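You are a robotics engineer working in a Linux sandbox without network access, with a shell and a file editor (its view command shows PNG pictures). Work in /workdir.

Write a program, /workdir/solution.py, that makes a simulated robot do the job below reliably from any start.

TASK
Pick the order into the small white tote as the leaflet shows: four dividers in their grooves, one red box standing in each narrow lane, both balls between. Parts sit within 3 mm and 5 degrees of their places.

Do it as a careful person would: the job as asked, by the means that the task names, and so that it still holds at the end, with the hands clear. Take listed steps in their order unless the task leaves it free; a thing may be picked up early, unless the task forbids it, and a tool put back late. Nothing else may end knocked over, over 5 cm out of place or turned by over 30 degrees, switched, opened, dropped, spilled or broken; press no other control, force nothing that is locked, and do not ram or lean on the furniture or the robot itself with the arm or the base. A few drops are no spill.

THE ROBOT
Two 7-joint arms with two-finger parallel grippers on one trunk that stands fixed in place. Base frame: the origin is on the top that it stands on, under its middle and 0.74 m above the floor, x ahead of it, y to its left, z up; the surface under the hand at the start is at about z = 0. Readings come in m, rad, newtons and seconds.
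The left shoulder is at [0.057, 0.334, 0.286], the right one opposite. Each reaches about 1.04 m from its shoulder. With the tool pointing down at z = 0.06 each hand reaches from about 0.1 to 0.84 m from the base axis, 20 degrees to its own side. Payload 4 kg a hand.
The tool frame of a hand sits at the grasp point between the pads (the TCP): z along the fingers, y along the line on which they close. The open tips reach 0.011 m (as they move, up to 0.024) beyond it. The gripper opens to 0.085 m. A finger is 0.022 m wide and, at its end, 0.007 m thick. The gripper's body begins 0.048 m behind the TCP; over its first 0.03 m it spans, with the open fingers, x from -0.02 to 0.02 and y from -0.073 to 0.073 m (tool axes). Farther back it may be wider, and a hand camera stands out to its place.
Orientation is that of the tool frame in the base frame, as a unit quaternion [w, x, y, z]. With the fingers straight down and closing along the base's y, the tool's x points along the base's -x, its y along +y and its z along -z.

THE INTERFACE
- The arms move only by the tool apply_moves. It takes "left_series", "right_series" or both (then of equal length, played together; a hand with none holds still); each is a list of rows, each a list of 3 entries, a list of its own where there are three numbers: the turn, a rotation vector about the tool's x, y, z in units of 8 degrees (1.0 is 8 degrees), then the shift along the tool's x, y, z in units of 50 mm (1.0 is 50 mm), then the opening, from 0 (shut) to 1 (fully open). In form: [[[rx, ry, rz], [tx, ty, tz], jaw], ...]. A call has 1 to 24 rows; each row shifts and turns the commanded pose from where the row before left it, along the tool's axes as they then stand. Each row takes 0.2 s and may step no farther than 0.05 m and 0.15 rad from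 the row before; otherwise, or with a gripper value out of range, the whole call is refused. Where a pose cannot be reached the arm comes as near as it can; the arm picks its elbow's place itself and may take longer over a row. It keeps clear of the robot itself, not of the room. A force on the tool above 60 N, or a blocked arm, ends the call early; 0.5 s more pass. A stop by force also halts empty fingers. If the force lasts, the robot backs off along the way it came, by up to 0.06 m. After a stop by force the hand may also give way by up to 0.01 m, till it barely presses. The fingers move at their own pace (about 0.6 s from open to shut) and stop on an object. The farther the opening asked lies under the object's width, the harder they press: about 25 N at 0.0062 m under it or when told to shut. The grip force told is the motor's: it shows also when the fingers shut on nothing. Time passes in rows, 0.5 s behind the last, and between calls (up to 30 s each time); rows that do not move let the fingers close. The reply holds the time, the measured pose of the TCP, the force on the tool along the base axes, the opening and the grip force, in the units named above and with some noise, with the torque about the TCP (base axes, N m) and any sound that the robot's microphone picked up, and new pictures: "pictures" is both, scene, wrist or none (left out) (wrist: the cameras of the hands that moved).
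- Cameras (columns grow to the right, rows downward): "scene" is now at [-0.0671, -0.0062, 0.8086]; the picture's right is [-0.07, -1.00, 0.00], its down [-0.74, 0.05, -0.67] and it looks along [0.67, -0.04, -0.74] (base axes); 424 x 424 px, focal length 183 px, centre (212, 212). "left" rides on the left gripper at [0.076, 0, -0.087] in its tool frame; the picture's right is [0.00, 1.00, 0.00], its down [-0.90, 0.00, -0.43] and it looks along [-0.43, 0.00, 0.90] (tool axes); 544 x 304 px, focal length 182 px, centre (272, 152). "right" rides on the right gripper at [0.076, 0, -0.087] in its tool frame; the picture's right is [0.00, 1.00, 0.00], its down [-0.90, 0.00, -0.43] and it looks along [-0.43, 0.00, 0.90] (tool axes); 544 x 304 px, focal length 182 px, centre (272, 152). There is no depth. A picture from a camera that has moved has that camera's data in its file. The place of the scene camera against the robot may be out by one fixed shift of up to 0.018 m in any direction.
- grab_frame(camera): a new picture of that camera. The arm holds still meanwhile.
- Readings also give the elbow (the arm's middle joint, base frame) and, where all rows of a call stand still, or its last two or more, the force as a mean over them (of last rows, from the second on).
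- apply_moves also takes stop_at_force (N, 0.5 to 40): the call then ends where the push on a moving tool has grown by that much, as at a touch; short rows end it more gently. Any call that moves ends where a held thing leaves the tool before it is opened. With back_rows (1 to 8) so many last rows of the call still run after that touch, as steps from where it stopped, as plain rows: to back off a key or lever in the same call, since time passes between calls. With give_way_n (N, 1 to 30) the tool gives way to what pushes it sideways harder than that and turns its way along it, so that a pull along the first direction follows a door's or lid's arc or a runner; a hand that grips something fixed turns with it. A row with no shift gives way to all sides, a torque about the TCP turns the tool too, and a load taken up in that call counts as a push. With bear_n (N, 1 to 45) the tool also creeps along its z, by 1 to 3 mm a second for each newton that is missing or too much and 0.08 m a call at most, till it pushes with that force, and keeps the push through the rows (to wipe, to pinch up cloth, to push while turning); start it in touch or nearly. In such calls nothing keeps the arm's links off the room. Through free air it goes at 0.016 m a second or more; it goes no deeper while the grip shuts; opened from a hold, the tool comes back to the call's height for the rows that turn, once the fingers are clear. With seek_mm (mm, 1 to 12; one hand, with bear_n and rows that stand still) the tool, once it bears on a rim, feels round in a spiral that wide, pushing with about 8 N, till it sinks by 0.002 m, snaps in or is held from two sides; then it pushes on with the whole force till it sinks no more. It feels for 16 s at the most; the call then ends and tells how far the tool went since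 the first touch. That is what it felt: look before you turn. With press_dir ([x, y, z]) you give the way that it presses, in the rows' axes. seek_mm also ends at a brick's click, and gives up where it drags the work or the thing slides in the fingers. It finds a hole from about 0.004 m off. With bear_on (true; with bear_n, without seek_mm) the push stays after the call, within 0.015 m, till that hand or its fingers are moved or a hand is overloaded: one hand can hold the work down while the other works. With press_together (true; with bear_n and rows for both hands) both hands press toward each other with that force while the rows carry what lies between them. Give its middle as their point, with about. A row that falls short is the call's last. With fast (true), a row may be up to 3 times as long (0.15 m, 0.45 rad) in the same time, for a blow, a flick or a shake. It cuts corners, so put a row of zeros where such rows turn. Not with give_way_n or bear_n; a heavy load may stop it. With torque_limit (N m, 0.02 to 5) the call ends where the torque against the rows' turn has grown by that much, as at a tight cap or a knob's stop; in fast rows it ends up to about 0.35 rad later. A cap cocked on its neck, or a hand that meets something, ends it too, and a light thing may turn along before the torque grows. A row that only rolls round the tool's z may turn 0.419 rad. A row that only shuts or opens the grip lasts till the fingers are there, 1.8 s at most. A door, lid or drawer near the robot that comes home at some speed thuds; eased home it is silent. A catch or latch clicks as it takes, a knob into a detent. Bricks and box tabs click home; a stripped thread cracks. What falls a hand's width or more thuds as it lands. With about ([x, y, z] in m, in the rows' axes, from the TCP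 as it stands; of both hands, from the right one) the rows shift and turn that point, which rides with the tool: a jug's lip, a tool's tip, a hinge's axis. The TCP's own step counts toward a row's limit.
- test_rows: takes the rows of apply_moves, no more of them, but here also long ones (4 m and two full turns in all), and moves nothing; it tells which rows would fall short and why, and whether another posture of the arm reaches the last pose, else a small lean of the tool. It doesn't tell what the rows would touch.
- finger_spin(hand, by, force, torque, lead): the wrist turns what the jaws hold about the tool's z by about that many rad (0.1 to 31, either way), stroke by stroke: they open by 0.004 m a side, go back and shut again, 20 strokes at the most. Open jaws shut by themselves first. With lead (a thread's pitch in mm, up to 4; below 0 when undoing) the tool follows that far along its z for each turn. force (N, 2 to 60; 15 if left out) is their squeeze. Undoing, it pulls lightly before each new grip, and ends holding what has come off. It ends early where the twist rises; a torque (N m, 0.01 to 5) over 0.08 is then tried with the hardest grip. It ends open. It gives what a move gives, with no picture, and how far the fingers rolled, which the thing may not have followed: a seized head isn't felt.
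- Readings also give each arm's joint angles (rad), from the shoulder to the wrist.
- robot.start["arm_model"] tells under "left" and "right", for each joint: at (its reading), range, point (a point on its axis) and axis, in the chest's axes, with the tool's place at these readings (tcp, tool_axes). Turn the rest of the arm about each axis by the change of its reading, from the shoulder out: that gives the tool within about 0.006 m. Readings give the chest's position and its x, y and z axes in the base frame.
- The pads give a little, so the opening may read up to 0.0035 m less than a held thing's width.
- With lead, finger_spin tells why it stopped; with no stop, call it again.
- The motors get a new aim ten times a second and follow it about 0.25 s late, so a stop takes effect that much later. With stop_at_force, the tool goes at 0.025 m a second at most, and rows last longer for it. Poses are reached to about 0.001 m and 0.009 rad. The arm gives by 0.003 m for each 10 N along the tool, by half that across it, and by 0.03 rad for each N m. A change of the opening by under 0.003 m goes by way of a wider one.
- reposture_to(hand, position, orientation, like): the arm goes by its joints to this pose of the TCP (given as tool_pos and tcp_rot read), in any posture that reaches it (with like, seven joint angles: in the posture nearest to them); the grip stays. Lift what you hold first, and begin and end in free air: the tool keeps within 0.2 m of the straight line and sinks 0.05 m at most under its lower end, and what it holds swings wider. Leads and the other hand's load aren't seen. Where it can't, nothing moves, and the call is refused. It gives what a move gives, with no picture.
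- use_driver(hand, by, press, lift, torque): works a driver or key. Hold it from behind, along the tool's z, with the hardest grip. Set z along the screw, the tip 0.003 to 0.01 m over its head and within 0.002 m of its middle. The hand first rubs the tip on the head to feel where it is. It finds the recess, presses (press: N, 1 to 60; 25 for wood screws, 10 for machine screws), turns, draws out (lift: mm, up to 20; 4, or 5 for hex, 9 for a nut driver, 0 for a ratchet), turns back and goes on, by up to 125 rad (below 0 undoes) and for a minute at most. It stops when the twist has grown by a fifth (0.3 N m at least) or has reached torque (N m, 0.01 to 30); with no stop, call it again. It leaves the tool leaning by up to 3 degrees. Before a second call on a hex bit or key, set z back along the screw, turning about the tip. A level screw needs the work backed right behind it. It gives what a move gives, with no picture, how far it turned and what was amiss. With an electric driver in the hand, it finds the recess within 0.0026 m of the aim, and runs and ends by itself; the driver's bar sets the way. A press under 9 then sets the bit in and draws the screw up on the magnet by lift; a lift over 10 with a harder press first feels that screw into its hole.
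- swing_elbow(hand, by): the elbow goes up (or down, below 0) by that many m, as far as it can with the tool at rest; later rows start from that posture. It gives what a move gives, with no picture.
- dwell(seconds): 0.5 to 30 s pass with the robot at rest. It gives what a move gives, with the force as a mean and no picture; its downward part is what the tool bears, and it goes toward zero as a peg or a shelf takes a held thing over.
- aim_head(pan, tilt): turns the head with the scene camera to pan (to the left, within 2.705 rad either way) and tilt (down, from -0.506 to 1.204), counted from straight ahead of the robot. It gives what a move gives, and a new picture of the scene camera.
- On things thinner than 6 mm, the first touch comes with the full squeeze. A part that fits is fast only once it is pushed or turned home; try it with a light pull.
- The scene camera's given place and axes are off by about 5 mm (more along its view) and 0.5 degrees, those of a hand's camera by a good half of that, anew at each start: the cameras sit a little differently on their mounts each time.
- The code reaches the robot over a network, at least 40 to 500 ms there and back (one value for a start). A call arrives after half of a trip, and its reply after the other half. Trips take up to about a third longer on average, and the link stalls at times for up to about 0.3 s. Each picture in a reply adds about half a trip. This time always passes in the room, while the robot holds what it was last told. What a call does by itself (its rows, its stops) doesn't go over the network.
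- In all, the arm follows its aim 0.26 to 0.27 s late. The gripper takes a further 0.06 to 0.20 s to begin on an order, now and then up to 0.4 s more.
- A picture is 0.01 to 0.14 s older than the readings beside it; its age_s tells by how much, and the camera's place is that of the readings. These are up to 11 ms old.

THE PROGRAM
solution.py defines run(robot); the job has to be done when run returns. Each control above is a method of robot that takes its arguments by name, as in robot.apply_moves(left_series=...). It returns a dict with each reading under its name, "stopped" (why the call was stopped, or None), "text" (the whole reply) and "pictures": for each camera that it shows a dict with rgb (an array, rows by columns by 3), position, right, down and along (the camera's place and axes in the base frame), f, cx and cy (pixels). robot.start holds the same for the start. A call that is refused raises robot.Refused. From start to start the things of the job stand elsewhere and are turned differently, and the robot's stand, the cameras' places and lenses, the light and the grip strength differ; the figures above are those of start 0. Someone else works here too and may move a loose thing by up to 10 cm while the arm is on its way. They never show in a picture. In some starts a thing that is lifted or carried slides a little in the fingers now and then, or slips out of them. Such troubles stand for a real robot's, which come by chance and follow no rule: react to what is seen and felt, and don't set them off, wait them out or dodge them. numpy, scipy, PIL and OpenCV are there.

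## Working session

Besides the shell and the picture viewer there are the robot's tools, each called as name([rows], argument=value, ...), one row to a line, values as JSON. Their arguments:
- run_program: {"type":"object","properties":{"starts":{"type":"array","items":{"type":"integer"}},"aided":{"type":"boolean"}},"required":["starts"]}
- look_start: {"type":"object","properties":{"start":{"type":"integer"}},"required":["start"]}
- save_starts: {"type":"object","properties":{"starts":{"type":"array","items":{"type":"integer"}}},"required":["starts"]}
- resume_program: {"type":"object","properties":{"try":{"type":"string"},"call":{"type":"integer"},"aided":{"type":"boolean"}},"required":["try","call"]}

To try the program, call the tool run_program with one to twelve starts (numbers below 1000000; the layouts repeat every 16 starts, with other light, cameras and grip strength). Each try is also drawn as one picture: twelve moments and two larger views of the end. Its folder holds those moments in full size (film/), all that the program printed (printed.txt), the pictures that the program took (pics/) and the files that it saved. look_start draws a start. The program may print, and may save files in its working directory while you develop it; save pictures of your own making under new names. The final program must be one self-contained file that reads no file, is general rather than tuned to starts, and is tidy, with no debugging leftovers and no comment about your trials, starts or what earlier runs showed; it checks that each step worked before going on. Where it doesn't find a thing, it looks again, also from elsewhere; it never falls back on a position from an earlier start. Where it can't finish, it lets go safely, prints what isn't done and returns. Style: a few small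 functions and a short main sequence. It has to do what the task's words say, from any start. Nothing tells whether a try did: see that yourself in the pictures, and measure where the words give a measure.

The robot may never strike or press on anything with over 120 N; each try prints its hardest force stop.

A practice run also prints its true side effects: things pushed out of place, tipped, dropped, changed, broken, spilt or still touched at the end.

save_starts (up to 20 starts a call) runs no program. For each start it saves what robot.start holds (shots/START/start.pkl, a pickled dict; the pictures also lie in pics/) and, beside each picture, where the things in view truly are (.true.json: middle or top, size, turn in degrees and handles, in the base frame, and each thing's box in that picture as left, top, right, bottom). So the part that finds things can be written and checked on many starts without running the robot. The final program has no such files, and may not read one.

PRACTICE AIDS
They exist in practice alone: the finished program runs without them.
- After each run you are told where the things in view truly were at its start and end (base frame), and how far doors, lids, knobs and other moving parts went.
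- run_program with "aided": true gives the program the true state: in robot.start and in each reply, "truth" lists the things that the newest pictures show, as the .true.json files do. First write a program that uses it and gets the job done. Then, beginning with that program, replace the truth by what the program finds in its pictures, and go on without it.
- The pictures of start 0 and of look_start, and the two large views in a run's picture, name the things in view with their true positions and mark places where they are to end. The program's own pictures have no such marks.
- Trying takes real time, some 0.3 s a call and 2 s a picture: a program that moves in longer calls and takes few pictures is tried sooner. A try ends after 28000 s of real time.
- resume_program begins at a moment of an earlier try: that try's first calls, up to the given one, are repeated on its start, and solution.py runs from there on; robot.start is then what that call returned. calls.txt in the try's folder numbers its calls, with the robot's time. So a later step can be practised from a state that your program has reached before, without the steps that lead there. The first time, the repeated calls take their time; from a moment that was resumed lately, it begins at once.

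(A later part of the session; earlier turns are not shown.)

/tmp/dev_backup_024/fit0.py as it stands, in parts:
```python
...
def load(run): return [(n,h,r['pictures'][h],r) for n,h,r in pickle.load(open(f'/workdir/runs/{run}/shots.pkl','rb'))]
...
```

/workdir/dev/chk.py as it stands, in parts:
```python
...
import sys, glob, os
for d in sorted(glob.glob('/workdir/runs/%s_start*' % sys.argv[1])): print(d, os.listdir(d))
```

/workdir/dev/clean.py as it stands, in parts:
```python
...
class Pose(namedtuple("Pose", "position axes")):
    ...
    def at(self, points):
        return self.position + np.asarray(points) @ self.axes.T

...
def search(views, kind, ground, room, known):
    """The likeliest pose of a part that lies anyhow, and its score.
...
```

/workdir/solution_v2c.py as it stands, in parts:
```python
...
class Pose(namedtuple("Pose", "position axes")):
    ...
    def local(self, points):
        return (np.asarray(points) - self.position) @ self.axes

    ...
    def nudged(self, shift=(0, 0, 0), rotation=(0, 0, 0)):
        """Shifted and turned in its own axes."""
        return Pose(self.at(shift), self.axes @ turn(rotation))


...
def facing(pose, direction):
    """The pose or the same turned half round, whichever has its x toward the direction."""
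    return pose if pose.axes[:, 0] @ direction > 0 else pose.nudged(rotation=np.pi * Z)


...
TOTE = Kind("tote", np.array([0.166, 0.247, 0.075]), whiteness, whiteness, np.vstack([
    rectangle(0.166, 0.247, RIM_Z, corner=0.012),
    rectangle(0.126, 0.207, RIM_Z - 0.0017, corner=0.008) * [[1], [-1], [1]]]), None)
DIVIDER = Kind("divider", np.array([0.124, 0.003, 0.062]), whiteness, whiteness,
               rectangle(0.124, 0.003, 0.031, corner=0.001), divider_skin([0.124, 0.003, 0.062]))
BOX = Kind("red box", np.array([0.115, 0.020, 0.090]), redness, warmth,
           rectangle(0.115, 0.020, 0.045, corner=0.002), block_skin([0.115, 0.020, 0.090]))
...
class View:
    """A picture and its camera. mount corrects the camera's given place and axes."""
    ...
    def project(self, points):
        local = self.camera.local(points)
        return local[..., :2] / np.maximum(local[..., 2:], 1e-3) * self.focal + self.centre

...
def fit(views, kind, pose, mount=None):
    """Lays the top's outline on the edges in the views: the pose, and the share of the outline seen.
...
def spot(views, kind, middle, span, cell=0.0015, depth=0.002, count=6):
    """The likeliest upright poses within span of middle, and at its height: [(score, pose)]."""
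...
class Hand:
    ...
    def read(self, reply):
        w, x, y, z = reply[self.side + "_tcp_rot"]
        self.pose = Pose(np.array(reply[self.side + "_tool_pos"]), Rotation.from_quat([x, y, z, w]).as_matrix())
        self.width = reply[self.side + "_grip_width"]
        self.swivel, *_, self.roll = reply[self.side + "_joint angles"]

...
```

run_program(starts=[100,101,102,103,104,105,106,107,108,109,110,111])

```text
start 100: the program ran to its end; ended at 639 s after 389 calls; force stops 0; side effects: none; picture: runs/030_start100/film.png
truly, at the start (base frame, m): short divider middle [0.44, 0.209, 0.036], turned 90.0 degrees; short divider middle [0.44, 0.251, 0.036], turned 90.0 degrees; short divider middle [0.44, 0.299, 0.036], turned 90.0 degrees; short divider middle [0.44, 0.341, 0.036], turned 90.0 degrees; small red box middle [0.475, -0.372, 0.05], turned -180.0 degrees; small red box middle [0.475, -0.317, 0.05], turned -180.0 degrees; small red box middle [0.475, -0.262, 0.05], turned -180.0 degrees; small red box middle [0.475, -0.207, 0.05], turned -180.0 degrees; toy football middle [0.595, 0.22, 0.029], turned 100.0 degrees; toy ball middle [0.595, 0.31, 0.029], turned 100.0 degrees; small order tote middle [0.475, 0.0, 0.038], turned 90.0 degrees; leaflet middle [0.21, -0.05, 0.133], turned 93.0 degrees
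truly, at the end (base frame, m): short divider middle [0.476, 0.073, 0.036], turned 90.0 degrees; short divider middle [0.477, 0.038, 0.036], turned 90.0 degrees; short divider middle [0.477, -0.032, 0.036], turned 90.0 degrees; small red box middle [0.476, -0.086, 0.05], turned -180.0 degrees; small red box middle [0.477, -0.05, 0.05], turned -180.0 degrees; small red box middle [0.476, 0.053, 0.05], turned -180.0 degrees; small red box middle [0.476, 0.091, 0.05], turned -180.0 degrees; toy football middle [0.506, 0.003, 0.03], turned 100.0 degrees; toy ball middle [0.448, 0.003, 0.03], turned 100.0 degrees

start 101: the program ran to its end; ended at 733 s after 390 calls; force stops 0; side effects: none; picture: runs/030_start101/film.png
truly, at the start (base frame, m): short divider middle [0.44, 0.259, 0.036], turned 90.0 degrees; short divider middle [0.44, 0.301, 0.036], turned 90.0 degrees; short divider middle [0.44, 0.349, 0.036], turned 90.0 degrees; short divider middle [0.44, 0.391, 0.036], turned 90.0 degrees; small red box middle [0.475, -0.323, 0.05], turned 180.0 degrees; small red box middle [0.475, -0.268, 0.05], turned 180.0 degrees; small red box middle [0.475, -0.213, 0.05], turned 180.0 degrees; small red box middle [0.475, -0.158, 0.05], turned 180.0 degrees; toy football middle [0.595, 0.27, 0.029], turned 100.0 degrees; toy ball middle [0.595, 0.36, 0.029], turned 100.0 degrees; small order tote middle [0.475, 0.05, 0.038], turned 90.0 degrees; leaflet middle [0.204, -0.017, 0.133], turned 79.0 degrees
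truly, at the end (base frame, m): short divider middle [0.476, 0.082, 0.036], turned 90.0 degrees; short divider middle [0.476, 0.013, 0.036], turned 90.0 degrees; small red box middle [0.476, -0.04, 0.05], turned -180.0 degrees; small red box middle [0.475, -0.004, 0.05], turned -180.0 degrees; small red box middle [0.476, 0.1, 0.05], turned -180.0 degrees; small red box middle [0.476, 0.134, 0.05], turned -180.0 degrees; toy football middle [0.506, 0.047, 0.03], turned 100.0 degrees; toy ball middle [0.447, 0.047, 0.03], turned 100.0 degrees

start 102: the program ran to its end; ended at 711 s after 376 calls; force stops 0; side effects: none; picture: runs/030_start102/film.png
truly, at the start (base frame, m): short divider middle [0.53, 0.402, 0.036], turned 45.0 degrees; short divider middle [0.559, 0.432, 0.036], turned 45.0 degrees; short divider middle [0.594, 0.466, 0.036], turned 45.0 degrees; short divider middle [0.623, 0.495, 0.036], turned 45.0 degrees; small red box middle [0.143, -0.034, 0.05], turned 135.0 degrees; small red box middle [0.182, 0.005, 0.05], turned 135.0 degrees; small red box middle [0.221, 0.044, 0.05], turned 135.0 degrees; small red box middle [0.26, 0.083, 0.05], turned 135.0 degrees; toy football middle [0.647, 0.3, 0.029], turned 55.0 degrees; toy ball middle [0.711, 0.364, 0.029], turned 55.0 degrees; leaflet middle [0.246, 0.54, 0.133], turned 42.0 degrees; small order tote middle [0.407, 0.23, 0.038], turned 45.0 degrees
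truly, at the end (base frame, m): short divider middle [0.432, 0.255, 0.036], turned 45.0 degrees; short divider middle [0.383, 0.204, 0.036], turned 45.0 degrees; small red box middle [0.346, 0.168, 0.05], turned 135.0 degrees; small red box middle [0.369, 0.193, 0.05], turned 135.0 degrees; small red box middle [0.445, 0.266, 0.05], turned 135.0 degrees; small red box middle [0.469, 0.292, 0.05], turned 135.0 degrees; toy football middle [0.428, 0.209, 0.03], turned 55.0 degrees; toy ball middle [0.386, 0.248, 0.03], turned 55.0 degrees; leaflet middle [0.246, 0.54, 0.133], turned 42.0 degrees; small order tote middle [0.407, 0.229, 0.038], turned 45.0 degrees

start 103: the program ran to its end; ended at 668 s after 406 calls; force stops 0; side effects: none; picture: runs/030_start103/film.png
truly, at the start (base frame, m): short divider middle [0.44, 0.309, 0.036], turned 90.0 degrees; short divider middle [0.44, 0.351, 0.036], turned 90.0 degrees; short divider middle [0.44, 0.399, 0.036], turned 90.0 degrees; short divider middle [0.44, 0.441, 0.036], turned 90.0 degrees; small red box middle [0.475, -0.273, 0.05], turned 180.0 degrees; small red box middle [0.475, -0.218, 0.05], turned 180.0 degrees; small red box middle [0.475, -0.163, 0.05], turned 180.0 degrees; small red box middle [0.475, -0.108, 0.05], turned 180.0 degrees; toy football middle [0.595, 0.32, 0.029], turned 100.0 degrees; toy ball middle [0.595, 0.41, 0.029], turned 100.0 degrees; small order tote middle [0.475, 0.1, 0.038], turned 90.0 degrees; leaflet middle [0.22, -0.01, 0.133], turned 87.0 degrees
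truly, at the end (base frame, m): short divider middle [0.476, 0.171, 0.036], turned 90.0 degrees; short divider middle [0.477, 0.136, 0.036], turned 90.0 degrees; short divider middle [0.476, 0.066, 0.036], turned 90.0 degrees; small red box middle [0.476, 0.015, 0.05], turned 180.0 degrees; small red box middle [0.475, 0.049, 0.05], turned 180.0 degrees; small red box middle [0.476, 0.152, 0.05], turned 180.0 degrees; small red box middle [0.477, 0.189, 0.05], turned 180.0 degrees; toy football middle [0.504, 0.101, 0.03], turned 100.0 degrees; toy ball middle [0.447, 0.1, 0.03], turned 100.0 degrees

start 104: the program ran to its end; ended at 641 s after 382 calls; force stops 0; side effects: none; picture: runs/030_start104/film.png
truly, at the start (base frame, m): short divider middle [0.44, 0.209, 0.036], turned 90.0 degrees; short divider middle [0.44, 0.251, 0.036], turned 90.0 degrees; short divider middle [0.44, 0.299, 0.036], turned 90.0 degrees; short divider middle [0.44, 0.341, 0.036], turned 90.0 degrees; small red box middle [0.475, -0.373, 0.05], turned 180.0 degrees; small red box middle [0.475, -0.318, 0.05], turned 180.0 degrees; small red box middle [0.475, -0.263, 0.05], turned 180.0 degrees; small red box middle [0.475, -0.208, 0.05], turned 180.0 degrees; toy football middle [0.595, 0.22, 0.029], turned 100.0 degrees; toy ball middle [0.595, 0.31, 0.029], turned 100.0 degrees; leaflet middle [0.208, 0.033, 0.133], turned 97.0 degrees; small order tote middle [0.475, 0.0, 0.038], turned 90.0 degrees
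truly, at the end (base frame, m): short divider middle [0.477, 0.07, 0.036], turned 90.0 degrees; short divider middle [0.475, -0.072, 0.036], turned 90.0 degrees; short divider middle [0.476, 0.034, 0.036], turned 90.0 degrees; short divider middle [0.476, -0.036, 0.036], turned 90.0 degrees; small red box middle [0.475, -0.088, 0.05], turned -180.0 degrees; small red box middle [0.477, -0.053, 0.05], turned 180.0 degrees; small red box middle [0.476, 0.052, 0.05], turned 180.0 degrees; small red box middle [0.475, 0.088, 0.05], turned -180.0 degrees; toy football middle [0.505, -0.002, 0.03], turned 100.0 degrees; toy ball middle [0.446, 0.0, 0.03], turned 100.0 degrees

start 105: the program ran to its end; ended at 634 s after 388 calls; force stops 0; side effects: none; picture: runs/030_start105/film.png
truly, at the start (base frame, m): short divider middle [0.44, 0.309, 0.036], turned 90.0 degrees; short divider middle [0.44, 0.351, 0.036], turned 90.0 degrees; short divider middle [0.44, 0.399, 0.036], turned 90.0 degrees; short divider middle [0.44, 0.441, 0.036], turned 90.0 degrees; small red box middle [0.475, -0.273, 0.05], turned 180.0 degrees; small red box middle [0.475, -0.218, 0.05], turned 180.0 degrees; small red box middle [0.475, -0.163, 0.05], turned 180.0 degrees; small red box middle [0.475, -0.108, 0.05], turned 180.0 degrees; toy football middle [0.595, 0.32, 0.029], turned 100.0 degrees; toy ball middle [0.595, 0.41, 0.029], turned 100.0 degrees; leaflet middle [0.215, -0.021, 0.133], turned 108.0 degrees; small order tote middle [0.475, 0.1, 0.038], turned 90.0 degrees
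truly, at the end (base frame, m): short divider middle [0.477, 0.133, 0.036], turned 90.0 degrees; short divider middle [0.476, 0.064, 0.036], turned 90.0 degrees; small red box middle [0.475, 0.012, 0.05], turned 180.0 degrees; small red box middle [0.475, 0.046, 0.05], turned 180.0 degrees; small red box middle [0.477, 0.153, 0.05], turned 180.0 degrees; small red box middle [0.477, 0.187, 0.05], turned 179.0 degrees; toy football middle [0.506, 0.098, 0.03], turned 101.0 degrees; toy ball middle [0.446, 0.1, 0.03], turned 101.0 degrees

start 106: the program ran to its end; ended at 628 s after 377 calls; force stops 0; side effects: none; picture: runs/030_start106/film.png
truly, at the start (base frame, m): short divider middle [0.44, 0.309, 0.036], turned 90.0 degrees; short divider middle [0.44, 0.351, 0.036], turned 90.0 degrees; short divider middle [0.44, 0.399, 0.036], turned 90.0 degrees; short divider middle [0.44, 0.441, 0.036], turned 90.0 degrees; small red box middle [0.475, -0.272, 0.05], turned -180.0 degrees; small red box middle [0.475, -0.217, 0.05], turned -180.0 degrees; small red box middle [0.475, -0.162, 0.05], turned -180.0 degrees; small red box middle [0.475, -0.107, 0.05], turned -180.0 degrees; toy football middle [0.595, 0.32, 0.029], turned 100.0 degrees; toy ball middle [0.595, 0.41, 0.029], turned 100.0 degrees; small order tote middle [0.475, 0.1, 0.038], turned 90.0 degrees; leaflet middle [0.197, -0.012, 0.133], turned 102.0 degrees
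truly, at the end (base frame, m): short divider middle [0.475, 0.138, 0.036], turned 90.0 degrees; short divider middle [0.476, 0.067, 0.036], turned 90.0 degrees; small red box middle [0.475, 0.015, 0.05], turned -180.0 degrees; small red box middle [0.475, 0.051, 0.05], turned -180.0 degrees; small red box middle [0.476, 0.156, 0.05], turned -180.0 degrees; small red box middle [0.476, 0.189, 0.05], turned -180.0 degrees; toy football middle [0.505, 0.103, 0.03], turned 100.0 degrees; toy ball middle [0.447, 0.103, 0.03], turned 100.0 degrees

start 107: the program ran to its end; ended at 788 s after 392 calls; force stops 0; side effects: none; picture: runs/030_start107/film.png
truly, at the start (base frame, m): short divider middle [0.44, 0.209, 0.036], turned 90.0 degrees; short divider middle [0.44, 0.251, 0.036], turned 90.0 degrees; short divider middle [0.44, 0.299, 0.036], turned 90.0 degrees; short divider middle [0.44, 0.341, 0.036], turned 90.0 degrees; small red box middle [0.475, -0.372, 0.05], turned -180.0 degrees; small red box middle [0.475, -0.317, 0.05], turned -180.0 degrees; small red box middle [0.475, -0.262, 0.05], turned -180.0 degrees; small red box middle [0.475, -0.207, 0.05], turned -180.0 degrees; toy football middle [0.595, 0.22, 0.029], turned 100.0 degrees; toy ball middle [0.595, 0.31, 0.029], turned 100.0 degrees; small order tote middle [0.475, 0.0, 0.038], turned 90.0 degrees; leaflet middle [0.212, 0.048, 0.133], turned 85.0 degrees
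truly, at the end (base frame, m): short divider middle [0.476, 0.069, 0.036], turned 90.0 degrees; short divider middle [0.475, -0.071, 0.036], turned 90.0 degrees; short divider middle [0.475, 0.034, 0.036], turned 90.0 degrees; short divider middle [0.475, -0.035, 0.036], turned 90.0 degrees; small red box middle [0.474, -0.087, 0.05], turned -180.0 degrees; small red box middle [0.474, -0.052, 0.05], turned -180.0 degrees; small red box middle [0.475, 0.052, 0.05], turned -180.0 degrees; small red box middle [0.475, 0.087, 0.05], turned -180.0 degrees; toy football middle [0.505, 0.0, 0.03], turned 100.0 degrees; toy ball middle [0.446, 0.0, 0.03], turned 103.0 degrees

start 108: the program ran to its end; ended at 704 s after 434 calls; force stops 0; side effects: none; picture: runs/030_start108/film.png
truly, at the start (base frame, m): short divider middle [0.44, 0.209, 0.036], turned 90.0 degrees; short divider middle [0.44, 0.251, 0.036], turned 90.0 degrees; short divider middle [0.44, 0.299, 0.036], turned 90.0 degrees; short divider middle [0.44, 0.341, 0.036], turned 90.0 degrees; small red box middle [0.475, -0.372, 0.05], turned -180.0 degrees; small red box middle [0.475, -0.317, 0.05], turned -180.0 degrees; small red box middle [0.475, -0.262, 0.05], turned -180.0 degrees; small red box middle [0.475, -0.207, 0.05], turned -180.0 degrees; toy football middle [0.595, 0.22, 0.029], turned 100.0 degrees; toy ball middle [0.595, 0.31, 0.029], turned 100.0 degrees; small order tote middle [0.475, 0.0, 0.038], turned 90.0 degrees; leaflet middle [0.202, -0.014, 0.133], turned 79.0 degrees
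truly, at the end (base frame, m): short divider middle [0.475, 0.068, 0.036], turned 90.0 degrees; short divider middle [0.475, -0.072, 0.036], turned 90.0 degrees; short divider middle [0.476, 0.033, 0.036], turned 90.0 degrees; short divider middle [0.475, -0.037, 0.036], turned 90.0 degrees; small red box middle [0.475, -0.089, 0.05], turned 179.0 degrees; small red box middle [0.475, -0.055, 0.05], turned 180.0 degrees; small red box middle [0.475, 0.05, 0.05], turned 180.0 degrees; small red box middle [0.476, 0.085, 0.05], turned 180.0 degrees; toy football middle [0.503, -0.003, 0.03], turned 96.0 degrees; toy ball middle [0.447, -0.001, 0.03], turned 105.0 degrees

start 109: the program ran to its end; ended at 848 s after 520 calls; force stops 0; side effects: none; picture: runs/030_start109/film.png
truly, at the start (base frame, m): short divider middle [0.44, 0.109, 0.036], turned 90.0 degrees; short divider middle [0.44, 0.151, 0.036], turned 90.0 degrees; short divider middle [0.44, 0.199, 0.036], turned 90.0 degrees; short divider middle [0.44, 0.241, 0.036], turned 90.0 degrees; small red box middle [0.475, -0.472, 0.05], turned -180.0 degrees; small red box middle [0.475, -0.417, 0.05], turned -180.0 degrees; small red box middle [0.475, -0.362, 0.05], turned -180.0 degrees; small red box middle [0.475, -0.307, 0.05], turned -180.0 degrees; toy football middle [0.595, 0.12, 0.029], turned 100.0 degrees; toy ball middle [0.595, 0.21, 0.029], turned 100.0 degrees; leaflet middle [0.224, 0.022, 0.133], turned 89.0 degrees; small order tote middle [0.475, -0.1, 0.038], turned 90.0 degrees
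truly, at the end (base frame, m): short divider middle [0.477, -0.03, 0.036], turned 90.0 degrees; short divider middle [0.476, -0.065, 0.036], turned 90.0 degrees; short divider middle [0.477, -0.136, 0.036], turned 90.0 degrees; small red box middle [0.477, -0.188, 0.05], turned 0.0 degrees; small red box middle [0.477, -0.152, 0.05], turned -180.0 degrees; small red box middle [0.476, -0.047, 0.05], turned -179.0 degrees; small red box middle [0.475, -0.012, 0.05], turned -179.0 degrees; toy football middle [0.506, -0.1, 0.03], turned 100.0 degrees; toy ball middle [0.447, -0.102, 0.03], turned 99.0 degrees

start 110: the program ran to its end; ended at 768 s after 444 calls; force stops 0; side effects: none; picture: runs/030_start110/film.png
truly, at the start (base frame, m): short divider middle [0.44, 0.309, 0.036], turned 90.0 degrees; short divider middle [0.44, 0.351, 0.036], turned 90.0 degrees; short divider middle [0.44, 0.399, 0.036], turned 90.0 degrees; short divider middle [0.44, 0.441, 0.036], turned 90.0 degrees; small red box middle [0.475, -0.273, 0.05], turned 180.0 degrees; small red box middle [0.475, -0.218, 0.05], turned 180.0 degrees; small red box middle [0.475, -0.163, 0.05], turned 180.0 degrees; small red box middle [0.475, -0.108, 0.05], turned 180.0 degrees; toy football middle [0.595, 0.32, 0.029], turned 100.0 degrees; toy ball middle [0.595, 0.41, 0.029], turned 100.0 degrees; small order tote middle [0.475, 0.1, 0.038], turned 90.0 degrees; leaflet middle [0.214, 0.011, 0.133], turned 85.0 degrees
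truly, at the end (base frame, m): short divider middle [0.477, 0.135, 0.036], turned 89.0 degrees; short divider middle [0.474, 0.065, 0.036], turned 89.0 degrees; small red box middle [0.475, 0.012, 0.05], turned 179.0 degrees; small red box middle [0.475, 0.048, 0.05], turned 179.0 degrees; small red box middle [0.477, 0.154, 0.05], turned 179.0 degrees; small red box middle [0.476, 0.189, 0.05], turned 179.0 degrees; toy football middle [0.505, 0.099, 0.03], turned 98.0 degrees; toy ball middle [0.446, 0.102, 0.03], turned 100.0 degrees

start 111: the program ran to its end; ended at 637 s after 376 calls; force stops 0; side effects: none; picture: runs/030_start111/film.png
truly, at the start (base frame, m): short divider middle [0.44, 0.109, 0.036], turned 90.0 degrees; short divider middle [0.44, 0.151, 0.036], turned 90.0 degrees; short divider middle [0.44, 0.199, 0.036], turned 90.0 degrees; short divider middle [0.44, 0.241, 0.036], turned 90.0 degrees; small red box middle [0.475, -0.472, 0.05], turned -180.0 degrees; small red box middle [0.475, -0.417, 0.05], turned -180.0 degrees; small red box middle [0.475, -0.362, 0.05], turned -180.0 degrees; small red box middle [0.475, -0.307, 0.05], turned -180.0 degrees; toy football middle [0.595, 0.12, 0.029], turned 100.0 degrees; toy ball middle [0.595, 0.21, 0.029], turned 100.0 degrees; small order tote middle [0.475, -0.1, 0.038], turned 90.0 degrees; leaflet middle [0.208, 0.03, 0.133], turned 80.0 degrees
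truly, at the end (base frame, m): short divider middle [0.477, -0.168, 0.036], turned 90.0 degrees; short divider middle [0.477, -0.062, 0.036], turned 90.0 degrees; short divider middle [0.477, -0.132, 0.036], turned 90.0 degrees; small red box middle [0.475, -0.186, 0.05], turned -180.0 degrees; small red box middle [0.477, -0.15, 0.05], turned -180.0 degrees; small red box middle [0.477, -0.047, 0.05], turned -180.0 degrees; small red box middle [0.477, -0.01, 0.05], turned -180.0 degrees; toy football middle [0.506, -0.097, 0.03], turned 100.0 degrees; toy ball middle [0.447, -0.097, 0.03], turned 100.0 degrees
```

```bash
cd /workdir; ls runs/030_start100 runs/030_start100/film | head -50; ls runs/030_start100/pics | tail -6; for s in $(seq 100 111); do echo -n "$s: "; cat runs/030_start$s/printed.txt | tr '\n' ' ' | cut -c1-200; echo " slips: $(grep -c 'left the tool' runs/030_start$s/calls.txt)"; done; tail -5 runs/030_start100/calls.txt | cut -c1-250
```

```text
runs/030_start100:
calls.txt
film
film.png
pics
printed.txt
solution.py

runs/030_start100/film:
00_0s.png
01_28s.png
02_51s.png
03_87s.png
04_119s.png
05_150s.png
06_190s.png
07_237s.png
08_295s.png
09_407s.png
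10_503s.png
11_639s.png
426_left.json
426_left.png
431_left.json
431_left.png
434_left.json
434_left.png
100:  slips: 0
101:  slips: 0
102:  slips: 0
103:  slips: 0
104:  slips: 0
105:  slips: 0
106:  slips: 0
107:  slips: 0
108:  slips: 0
109:  slips: 0
110:  slips: 0
111:  slips: 0
385 623.3 s apply_moves
386 624.4 s dwell
387 624.5 s grab_frame
388 635.6 s apply_moves
389 639.4 s apply_moves
```

```bash
cd /workdir; ls runs/030_start100/pics | wc -l; ls runs/030_start100/pics | head -4; cat runs/030_start100/pics/434_left.json | head -c 600; echo; cat dev/sheet.py; cat > dev/endsheet.py <<'EOF'
import sys, glob, cv2, numpy as np
ims=[]
for d in sorted(glob.glob('/workdir/runs/%s_start*'%sys.argv[1])):
    f=sorted(glob.glob(d+'/pics/*.png'))[-1]; im=cv2.imread(f); h,w=im.shape[:2]
    im=cv2.resize(im[:230,w//2-150:w//2+150],None,fx=1.4,fy=1.4,interpolation=cv2.INTER_CUBIC)
    cv2.putText(im,d.split('start')[-1],(4,20),0,0.7,(0,255,255),2); ims.append(im)
while len(ims)%4: ims.append(0*ims[0])
cv2.imwrite('/workdir/dev/end.png',np.vstack([np.hstack(ims[i:i+4]) for i in range(0,len(ims),4)]))
EOF
python dev/endsheet.py 030
```

```text
134
000_left.json
000_left.png
000_right.json
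000_right.png
{"position": [0.4688, 0.0128, 0.2456], "right": [-0.0039, -1.0, 0.0035], "down": [-0.9041, 0.005, 0.4273], "along": [-0.4273, -0.0015, -0.9041], "f": 181.7, "cx": 272.0, "cy": 152.0, "age_s": 0.034}
import sys, pickle
from PIL import Image, ImageDraw
def sheet(files,out,cols=2,scale=1.5,labels=None):
    ims=[Image.open(f).convert('RGB') if isinstance(f,str) else Image.fromarray(f) for f in files]
    w=int(max(i.width for i in ims)*scale); h=int(max(i.height for i in ims)*scale)
    W=Image.new('RGB',(w*cols,h*((len(ims)+cols-1)//cols)))
    for k,i in enumerate(ims):
        i=i.resize((int(i.width*scale),int(i.height*scale)),Image.LANCZOS)
        ImageDraw.Draw(i).text((3,3),labels[k] if labels else (files[k].split('/')[-1] if isinstance(files[k],str) else str(k)),fill=(255,0,255))
        W.paste(i,(w*(k%cols),h*(k//cols)))
    W.save(out)
if __name__=='__main__':
    sheet(sys.argv[4:],sys.argv[1],int(sys.argv[2]),float(sys.argv[3]))
```

View /workdir/dev/end.png

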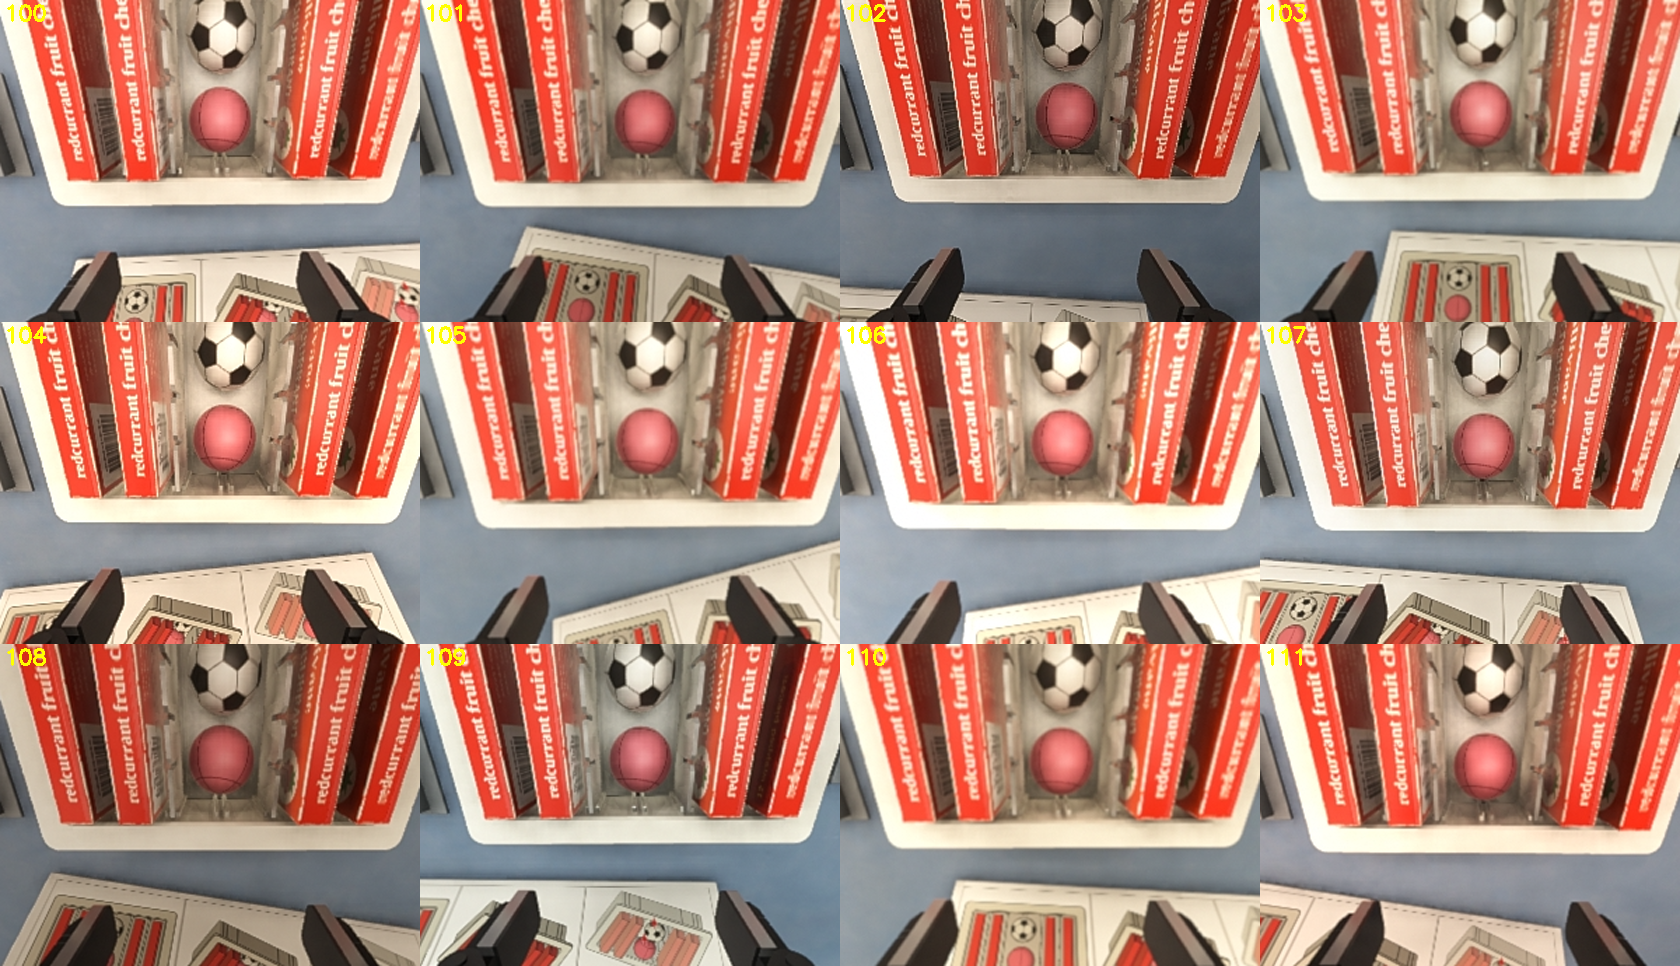

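```bash
cd /workdir; ls runs/030_start109/pics/*.png | wc -l; F=$(ls runs/030_start109/pics/*.png | sed -n '33,68p'); python dev/sheet.py dev/s.png 6 0.55 $F
```

```text
96
```

View /workdir/dev/s.png

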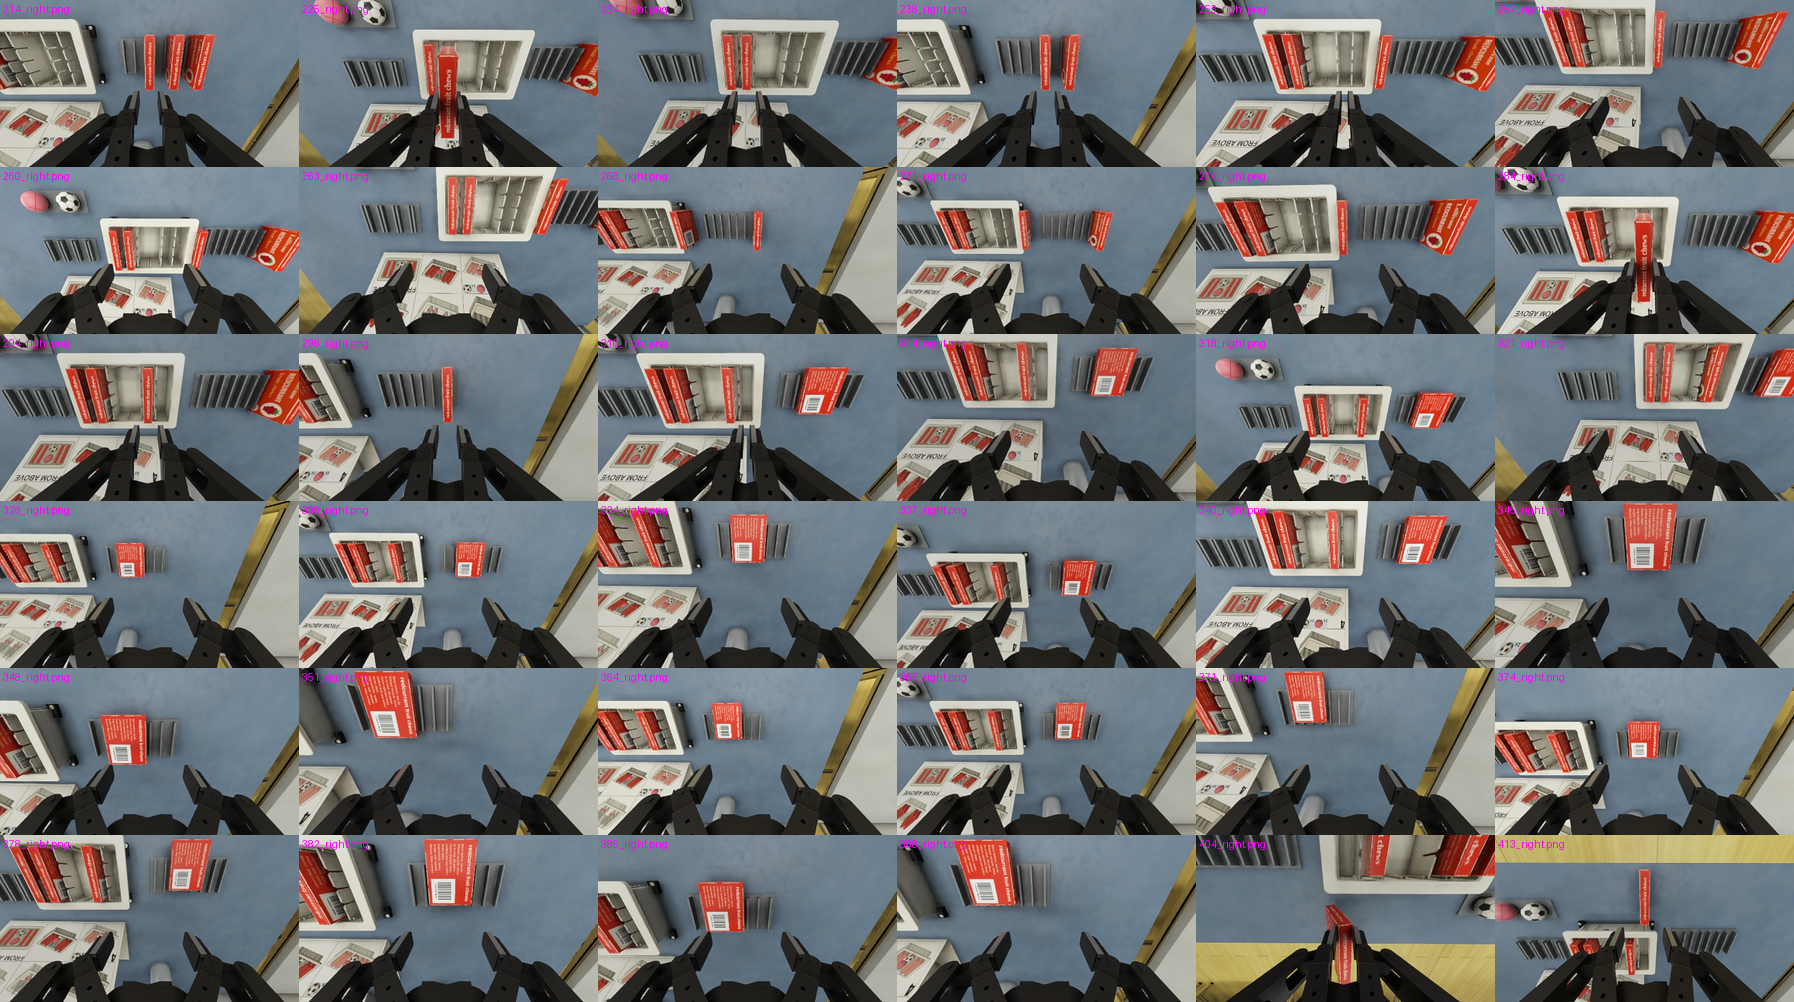

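```bash
cd /workdir; ls runs/030_start109/pics/*.png | sed -n '66,80p' | xargs -n1 basename | tr '\n' ' '; P=runs/030_start109/pics; python dev/sheet.py dev/s.png 2 1.5 $P/388_right.png $P/284_right.png $P/404_right.png $(ls $P/*.png | tail -1)
cd dev; cat > t_drift.py <<'EOF'
import pickle, glob, sys, re, numpy as np
for d in sorted(sum((glob.glob('/workdir/runs/%s_start*'%r) for r in sys.argv[1:]),[])):
    P=pickle.load(open(d+'/pics.pkl','rb')); step='-'; at={}; n=0
    for l in open(d+'/log.txt'):
        m=re.search(r'> (put|nudge|roll) #\d+ \w+ ?(\w*)',l)
        if m: n+=m[1]=='put'; step=m[1][0]+(m[2][:1] or '')+str(n)
        m=re.search(r'pic (\d+)',l)
        if m: at[int(m[1])]=step
    last=None; out=[]
    for i,p in enumerate(P):
        t=[t for t in p['truth'] or [] if 'tote' in t['name']]
        if not t: continue
        c=np.array(t[0]['centre'][:2])*1000
        if last is None: c0=c
        elif np.abs(c-last).max()>.5: out.append('%s%s'%(at.get(i),(c-last).round().astype(int).tolist()))
        last=c
    print(d[-2:],(last-c0).round(),*[o.replace(' ','') for o in out])
EOF
python t_drift.py 027 028
```

```text
388_right.png 404_right.png 413_right.png 425_right.png 436_right.png 442_left.png 445_left.png 448_left.png 453_left.png 456_left.png 459_left.png 473_left.png 485_right.png 488_right.png 495_left.png 64 [ 0. -2.] pd1[0,-1] pd2[0,-1]
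65 [ 0. -2.] pd1[0,-1] pd3[0,-1]
66 [ 1. -1.] pd3[0,-1] pd4[1,0]
67 [ 0. -2.] pd1[0,-1] pd2[0,-1]
68 [0. 0.]
69 [ 1. -2.] pd1[0,-1] pd4[1,-1]
70 [-2. -1.] pd1[-1,-1] pd2[0,1] pd3[-1,-1]
71 [0. 1.] pd1[0,1]
72 [-2.  2.] pr5[0,-1] n6[0,1] n6[0,1] n6[-1,1] n6[-1,0]
73 [0. 0.]
74 [ 0. -1.] pd2[-1,-1] pd4[1,0]
75 [ 1. -1.] pd3[0,-1] pd4[1,0]
76 [1. 2.] pd3[1,2]
77 [0. 2.] pd1[0,1] pd2[0,1]
78 [1. 0.] pd1[1,-1] pd2[0,1] pd4[1,0] pr7[-1,1] pr8[0,-1]
79 [0. 0.]
80 [ 0. -2.] pd1[0,1] pd3[0,1] pr9[0,-4]
81 [ 1. -2.] pd1[1,0] pd3[0,-1] pd5[0,-1]
82 [0. 1.] pd2[0,1]
83 [0. 0.]
84 [ 0. -1.] pd1[0,-1]
85 [0. 2.] pd1[0,1] pd2[0,1]
```

View /workdir/dev/s.png

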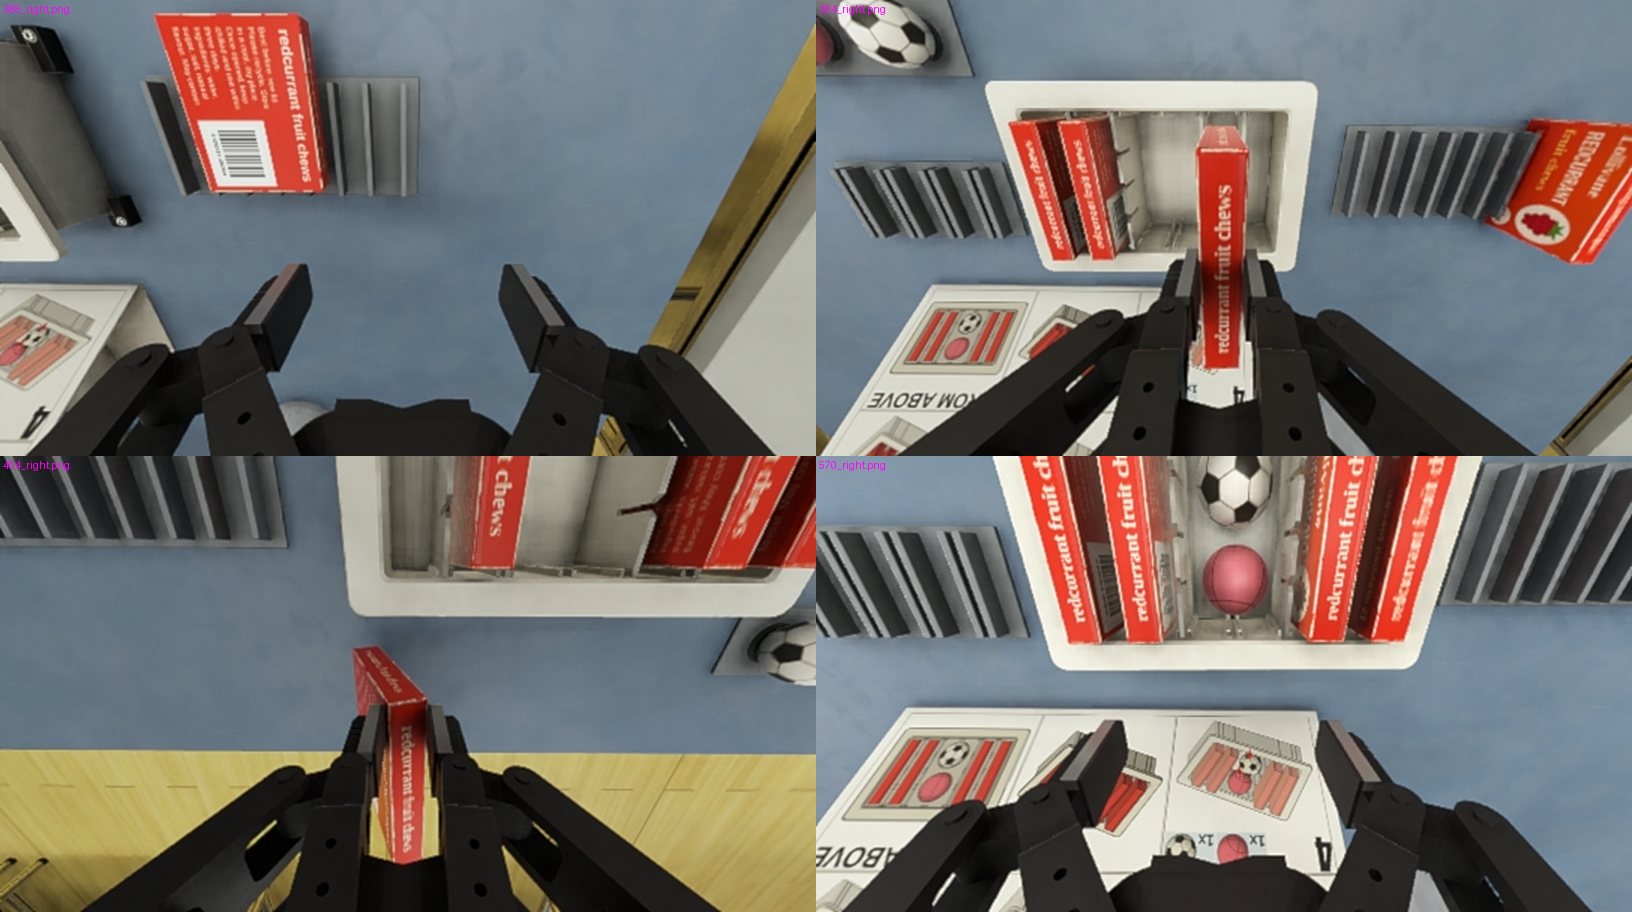

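```bash
cd /workdir/dev; cat > verify.py <<'EOF'
"""verify.py RUN: measures the end state in an unaided run's own last pictures; makes a sheet of the outer dividers."""
import sys, glob, json
exec(open('/workdir/solution_v2c.py').read())
np.set_printoptions(suppress=True, precision=1, linewidth=200)
def load(f):
    p=json.load(open(f[:-3]+'json')); p['rgb']=cv2.imread(f)[...,::-1]; return p
rows=[]
for d in sorted(glob.glob('/workdir/runs/%s_start*'%sys.argv[1])):
    F=[f for f in sorted(glob.glob(d+'/pics/*.png'),key=lambda f:int(f.split('/')[-1].split('_')[0])) if '/000_' not in f]
    _,tote=spot([View(load(d+'/pics/000_scene.png'))],TOTE,0.45*X,span=0.55,cell=0.004,depth=0.006,count=1)[0]; tote=facing(tote,tote.position)
    mount={}
    for side in ('left','right'):
        V=[View(load(f)) for f in F if side in f][:4]
        if len(V)<4: continue
        t=facing(spot(V[:1],TOTE,tote.position,span=0.1,cell=0.003,depth=0.005,count=1)[0][1],tote.axes[:,0]); mount[side]=np.zeros(6)
        tote=fit(V,TOTE,fit(V[:1],TOTE,t)[0],mount=mount[side])[0]
    best={}
    for f in F[-24:]:
        v=View(load(f),mount[f.split('_')[-1][:-4]]); c=tote.local(v.camera.position)
        for y in (0.0875,0.0525,-0.0525,-0.0875):
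            if abs(c[1]-y)<0.009 and 0.285<c[2]<0.305: best[y]=v
    out=[]; ims=[]
    for y,v in sorted(best.items(),reverse=True):
        t=fit([v],TOTE,fit([v],TOTE,tote)[0])[0]; b,_=fit([v],BOX,t.nudged([0,y,0.05])); e=(t.local(b.position)-[0,y,0.05])*1000
        out.append('b%.1f'%np.linalg.norm(e[:2]))
        if abs(y)>0.08:
            yd=np.sign(y)*0.07; p,seen=fit([v],DIVIDER,t.nudged([0,yd,0.036])); out.append('d%+.1f(%.1f)'%((t.local(p.position)[1]-yd)*1000,seen))
            m=v.project(t.at([0,yd,0.067])).astype(int); im=cv2.getRectSubPix(v.rgb,(60,130),tuple(map(float,m)))
            ims.append(cv2.resize(np.uint8(255*im[...,::-1]),None,fx=2.2,fy=2.2,interpolation=cv2.INTER_CUBIC))
    print(d.split('start')[-1],*out); im=np.hstack(ims+[0*ims[0]]*(2-len(ims))); cv2.putText(im,d.split('start')[-1],(4,20),0,0.7,(255,255,0),2); rows.append(im)
while len(rows)%6: rows.append(0*rows[0])
cv2.imwrite('/workdir/dev/end.png',np.vstack([np.hstack(rows[i:i+6]) for i in range(0,len(rows),6)]))
EOF
python verify.py 030
```

```text
100 b0.8 d+3.5(0.9) b1.8 b0.7 b0.5 d-5.3(0.4)
101 b1.6 d+2.6(0.6) b0.8 b1.0 b0.9 d-5.4(0.8)
102 b0.8 d+2.6(0.8) b1.3 b1.1 b1.6 d-4.6(0.8)
103 b2.7 d-3.5(0.6)
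104 b1.4 d+3.2(0.7) b0.6 b1.3 b0.3 d-4.9(0.8)
105 b1.3 d+4.1(0.5) b1.6 b0.4 b1.3 d-4.2(0.7)
106 b0.9 d+3.5(0.6) b1.6 b0.9 b0.8 d-4.3(0.8)
107 b0.6 d+2.0(0.8) b0.5 b0.4 b1.5 d-6.1(0.6)
108 b1.9 d+1.2(0.4) b1.0 b0.8 b0.6 d-4.8(0.8)
109 b1.2 d+2.8(0.8) b0.8 b0.5 b0.1 d-5.0(0.7)
110Traceback (most recent call last):
  File "/workdir/dev/verify.py", line 30, in <module>
    print(d.split('start')[-1],*out); im=np.hstack(ims+[0*ims[0]]*(2-len(ims))); cv2.putText(im,d.split('start')[-1],(4,20),0,0.7,(255,255,0),2); rows.append(im)
                                                          ~~~^^^
IndexError: list index out of range
```

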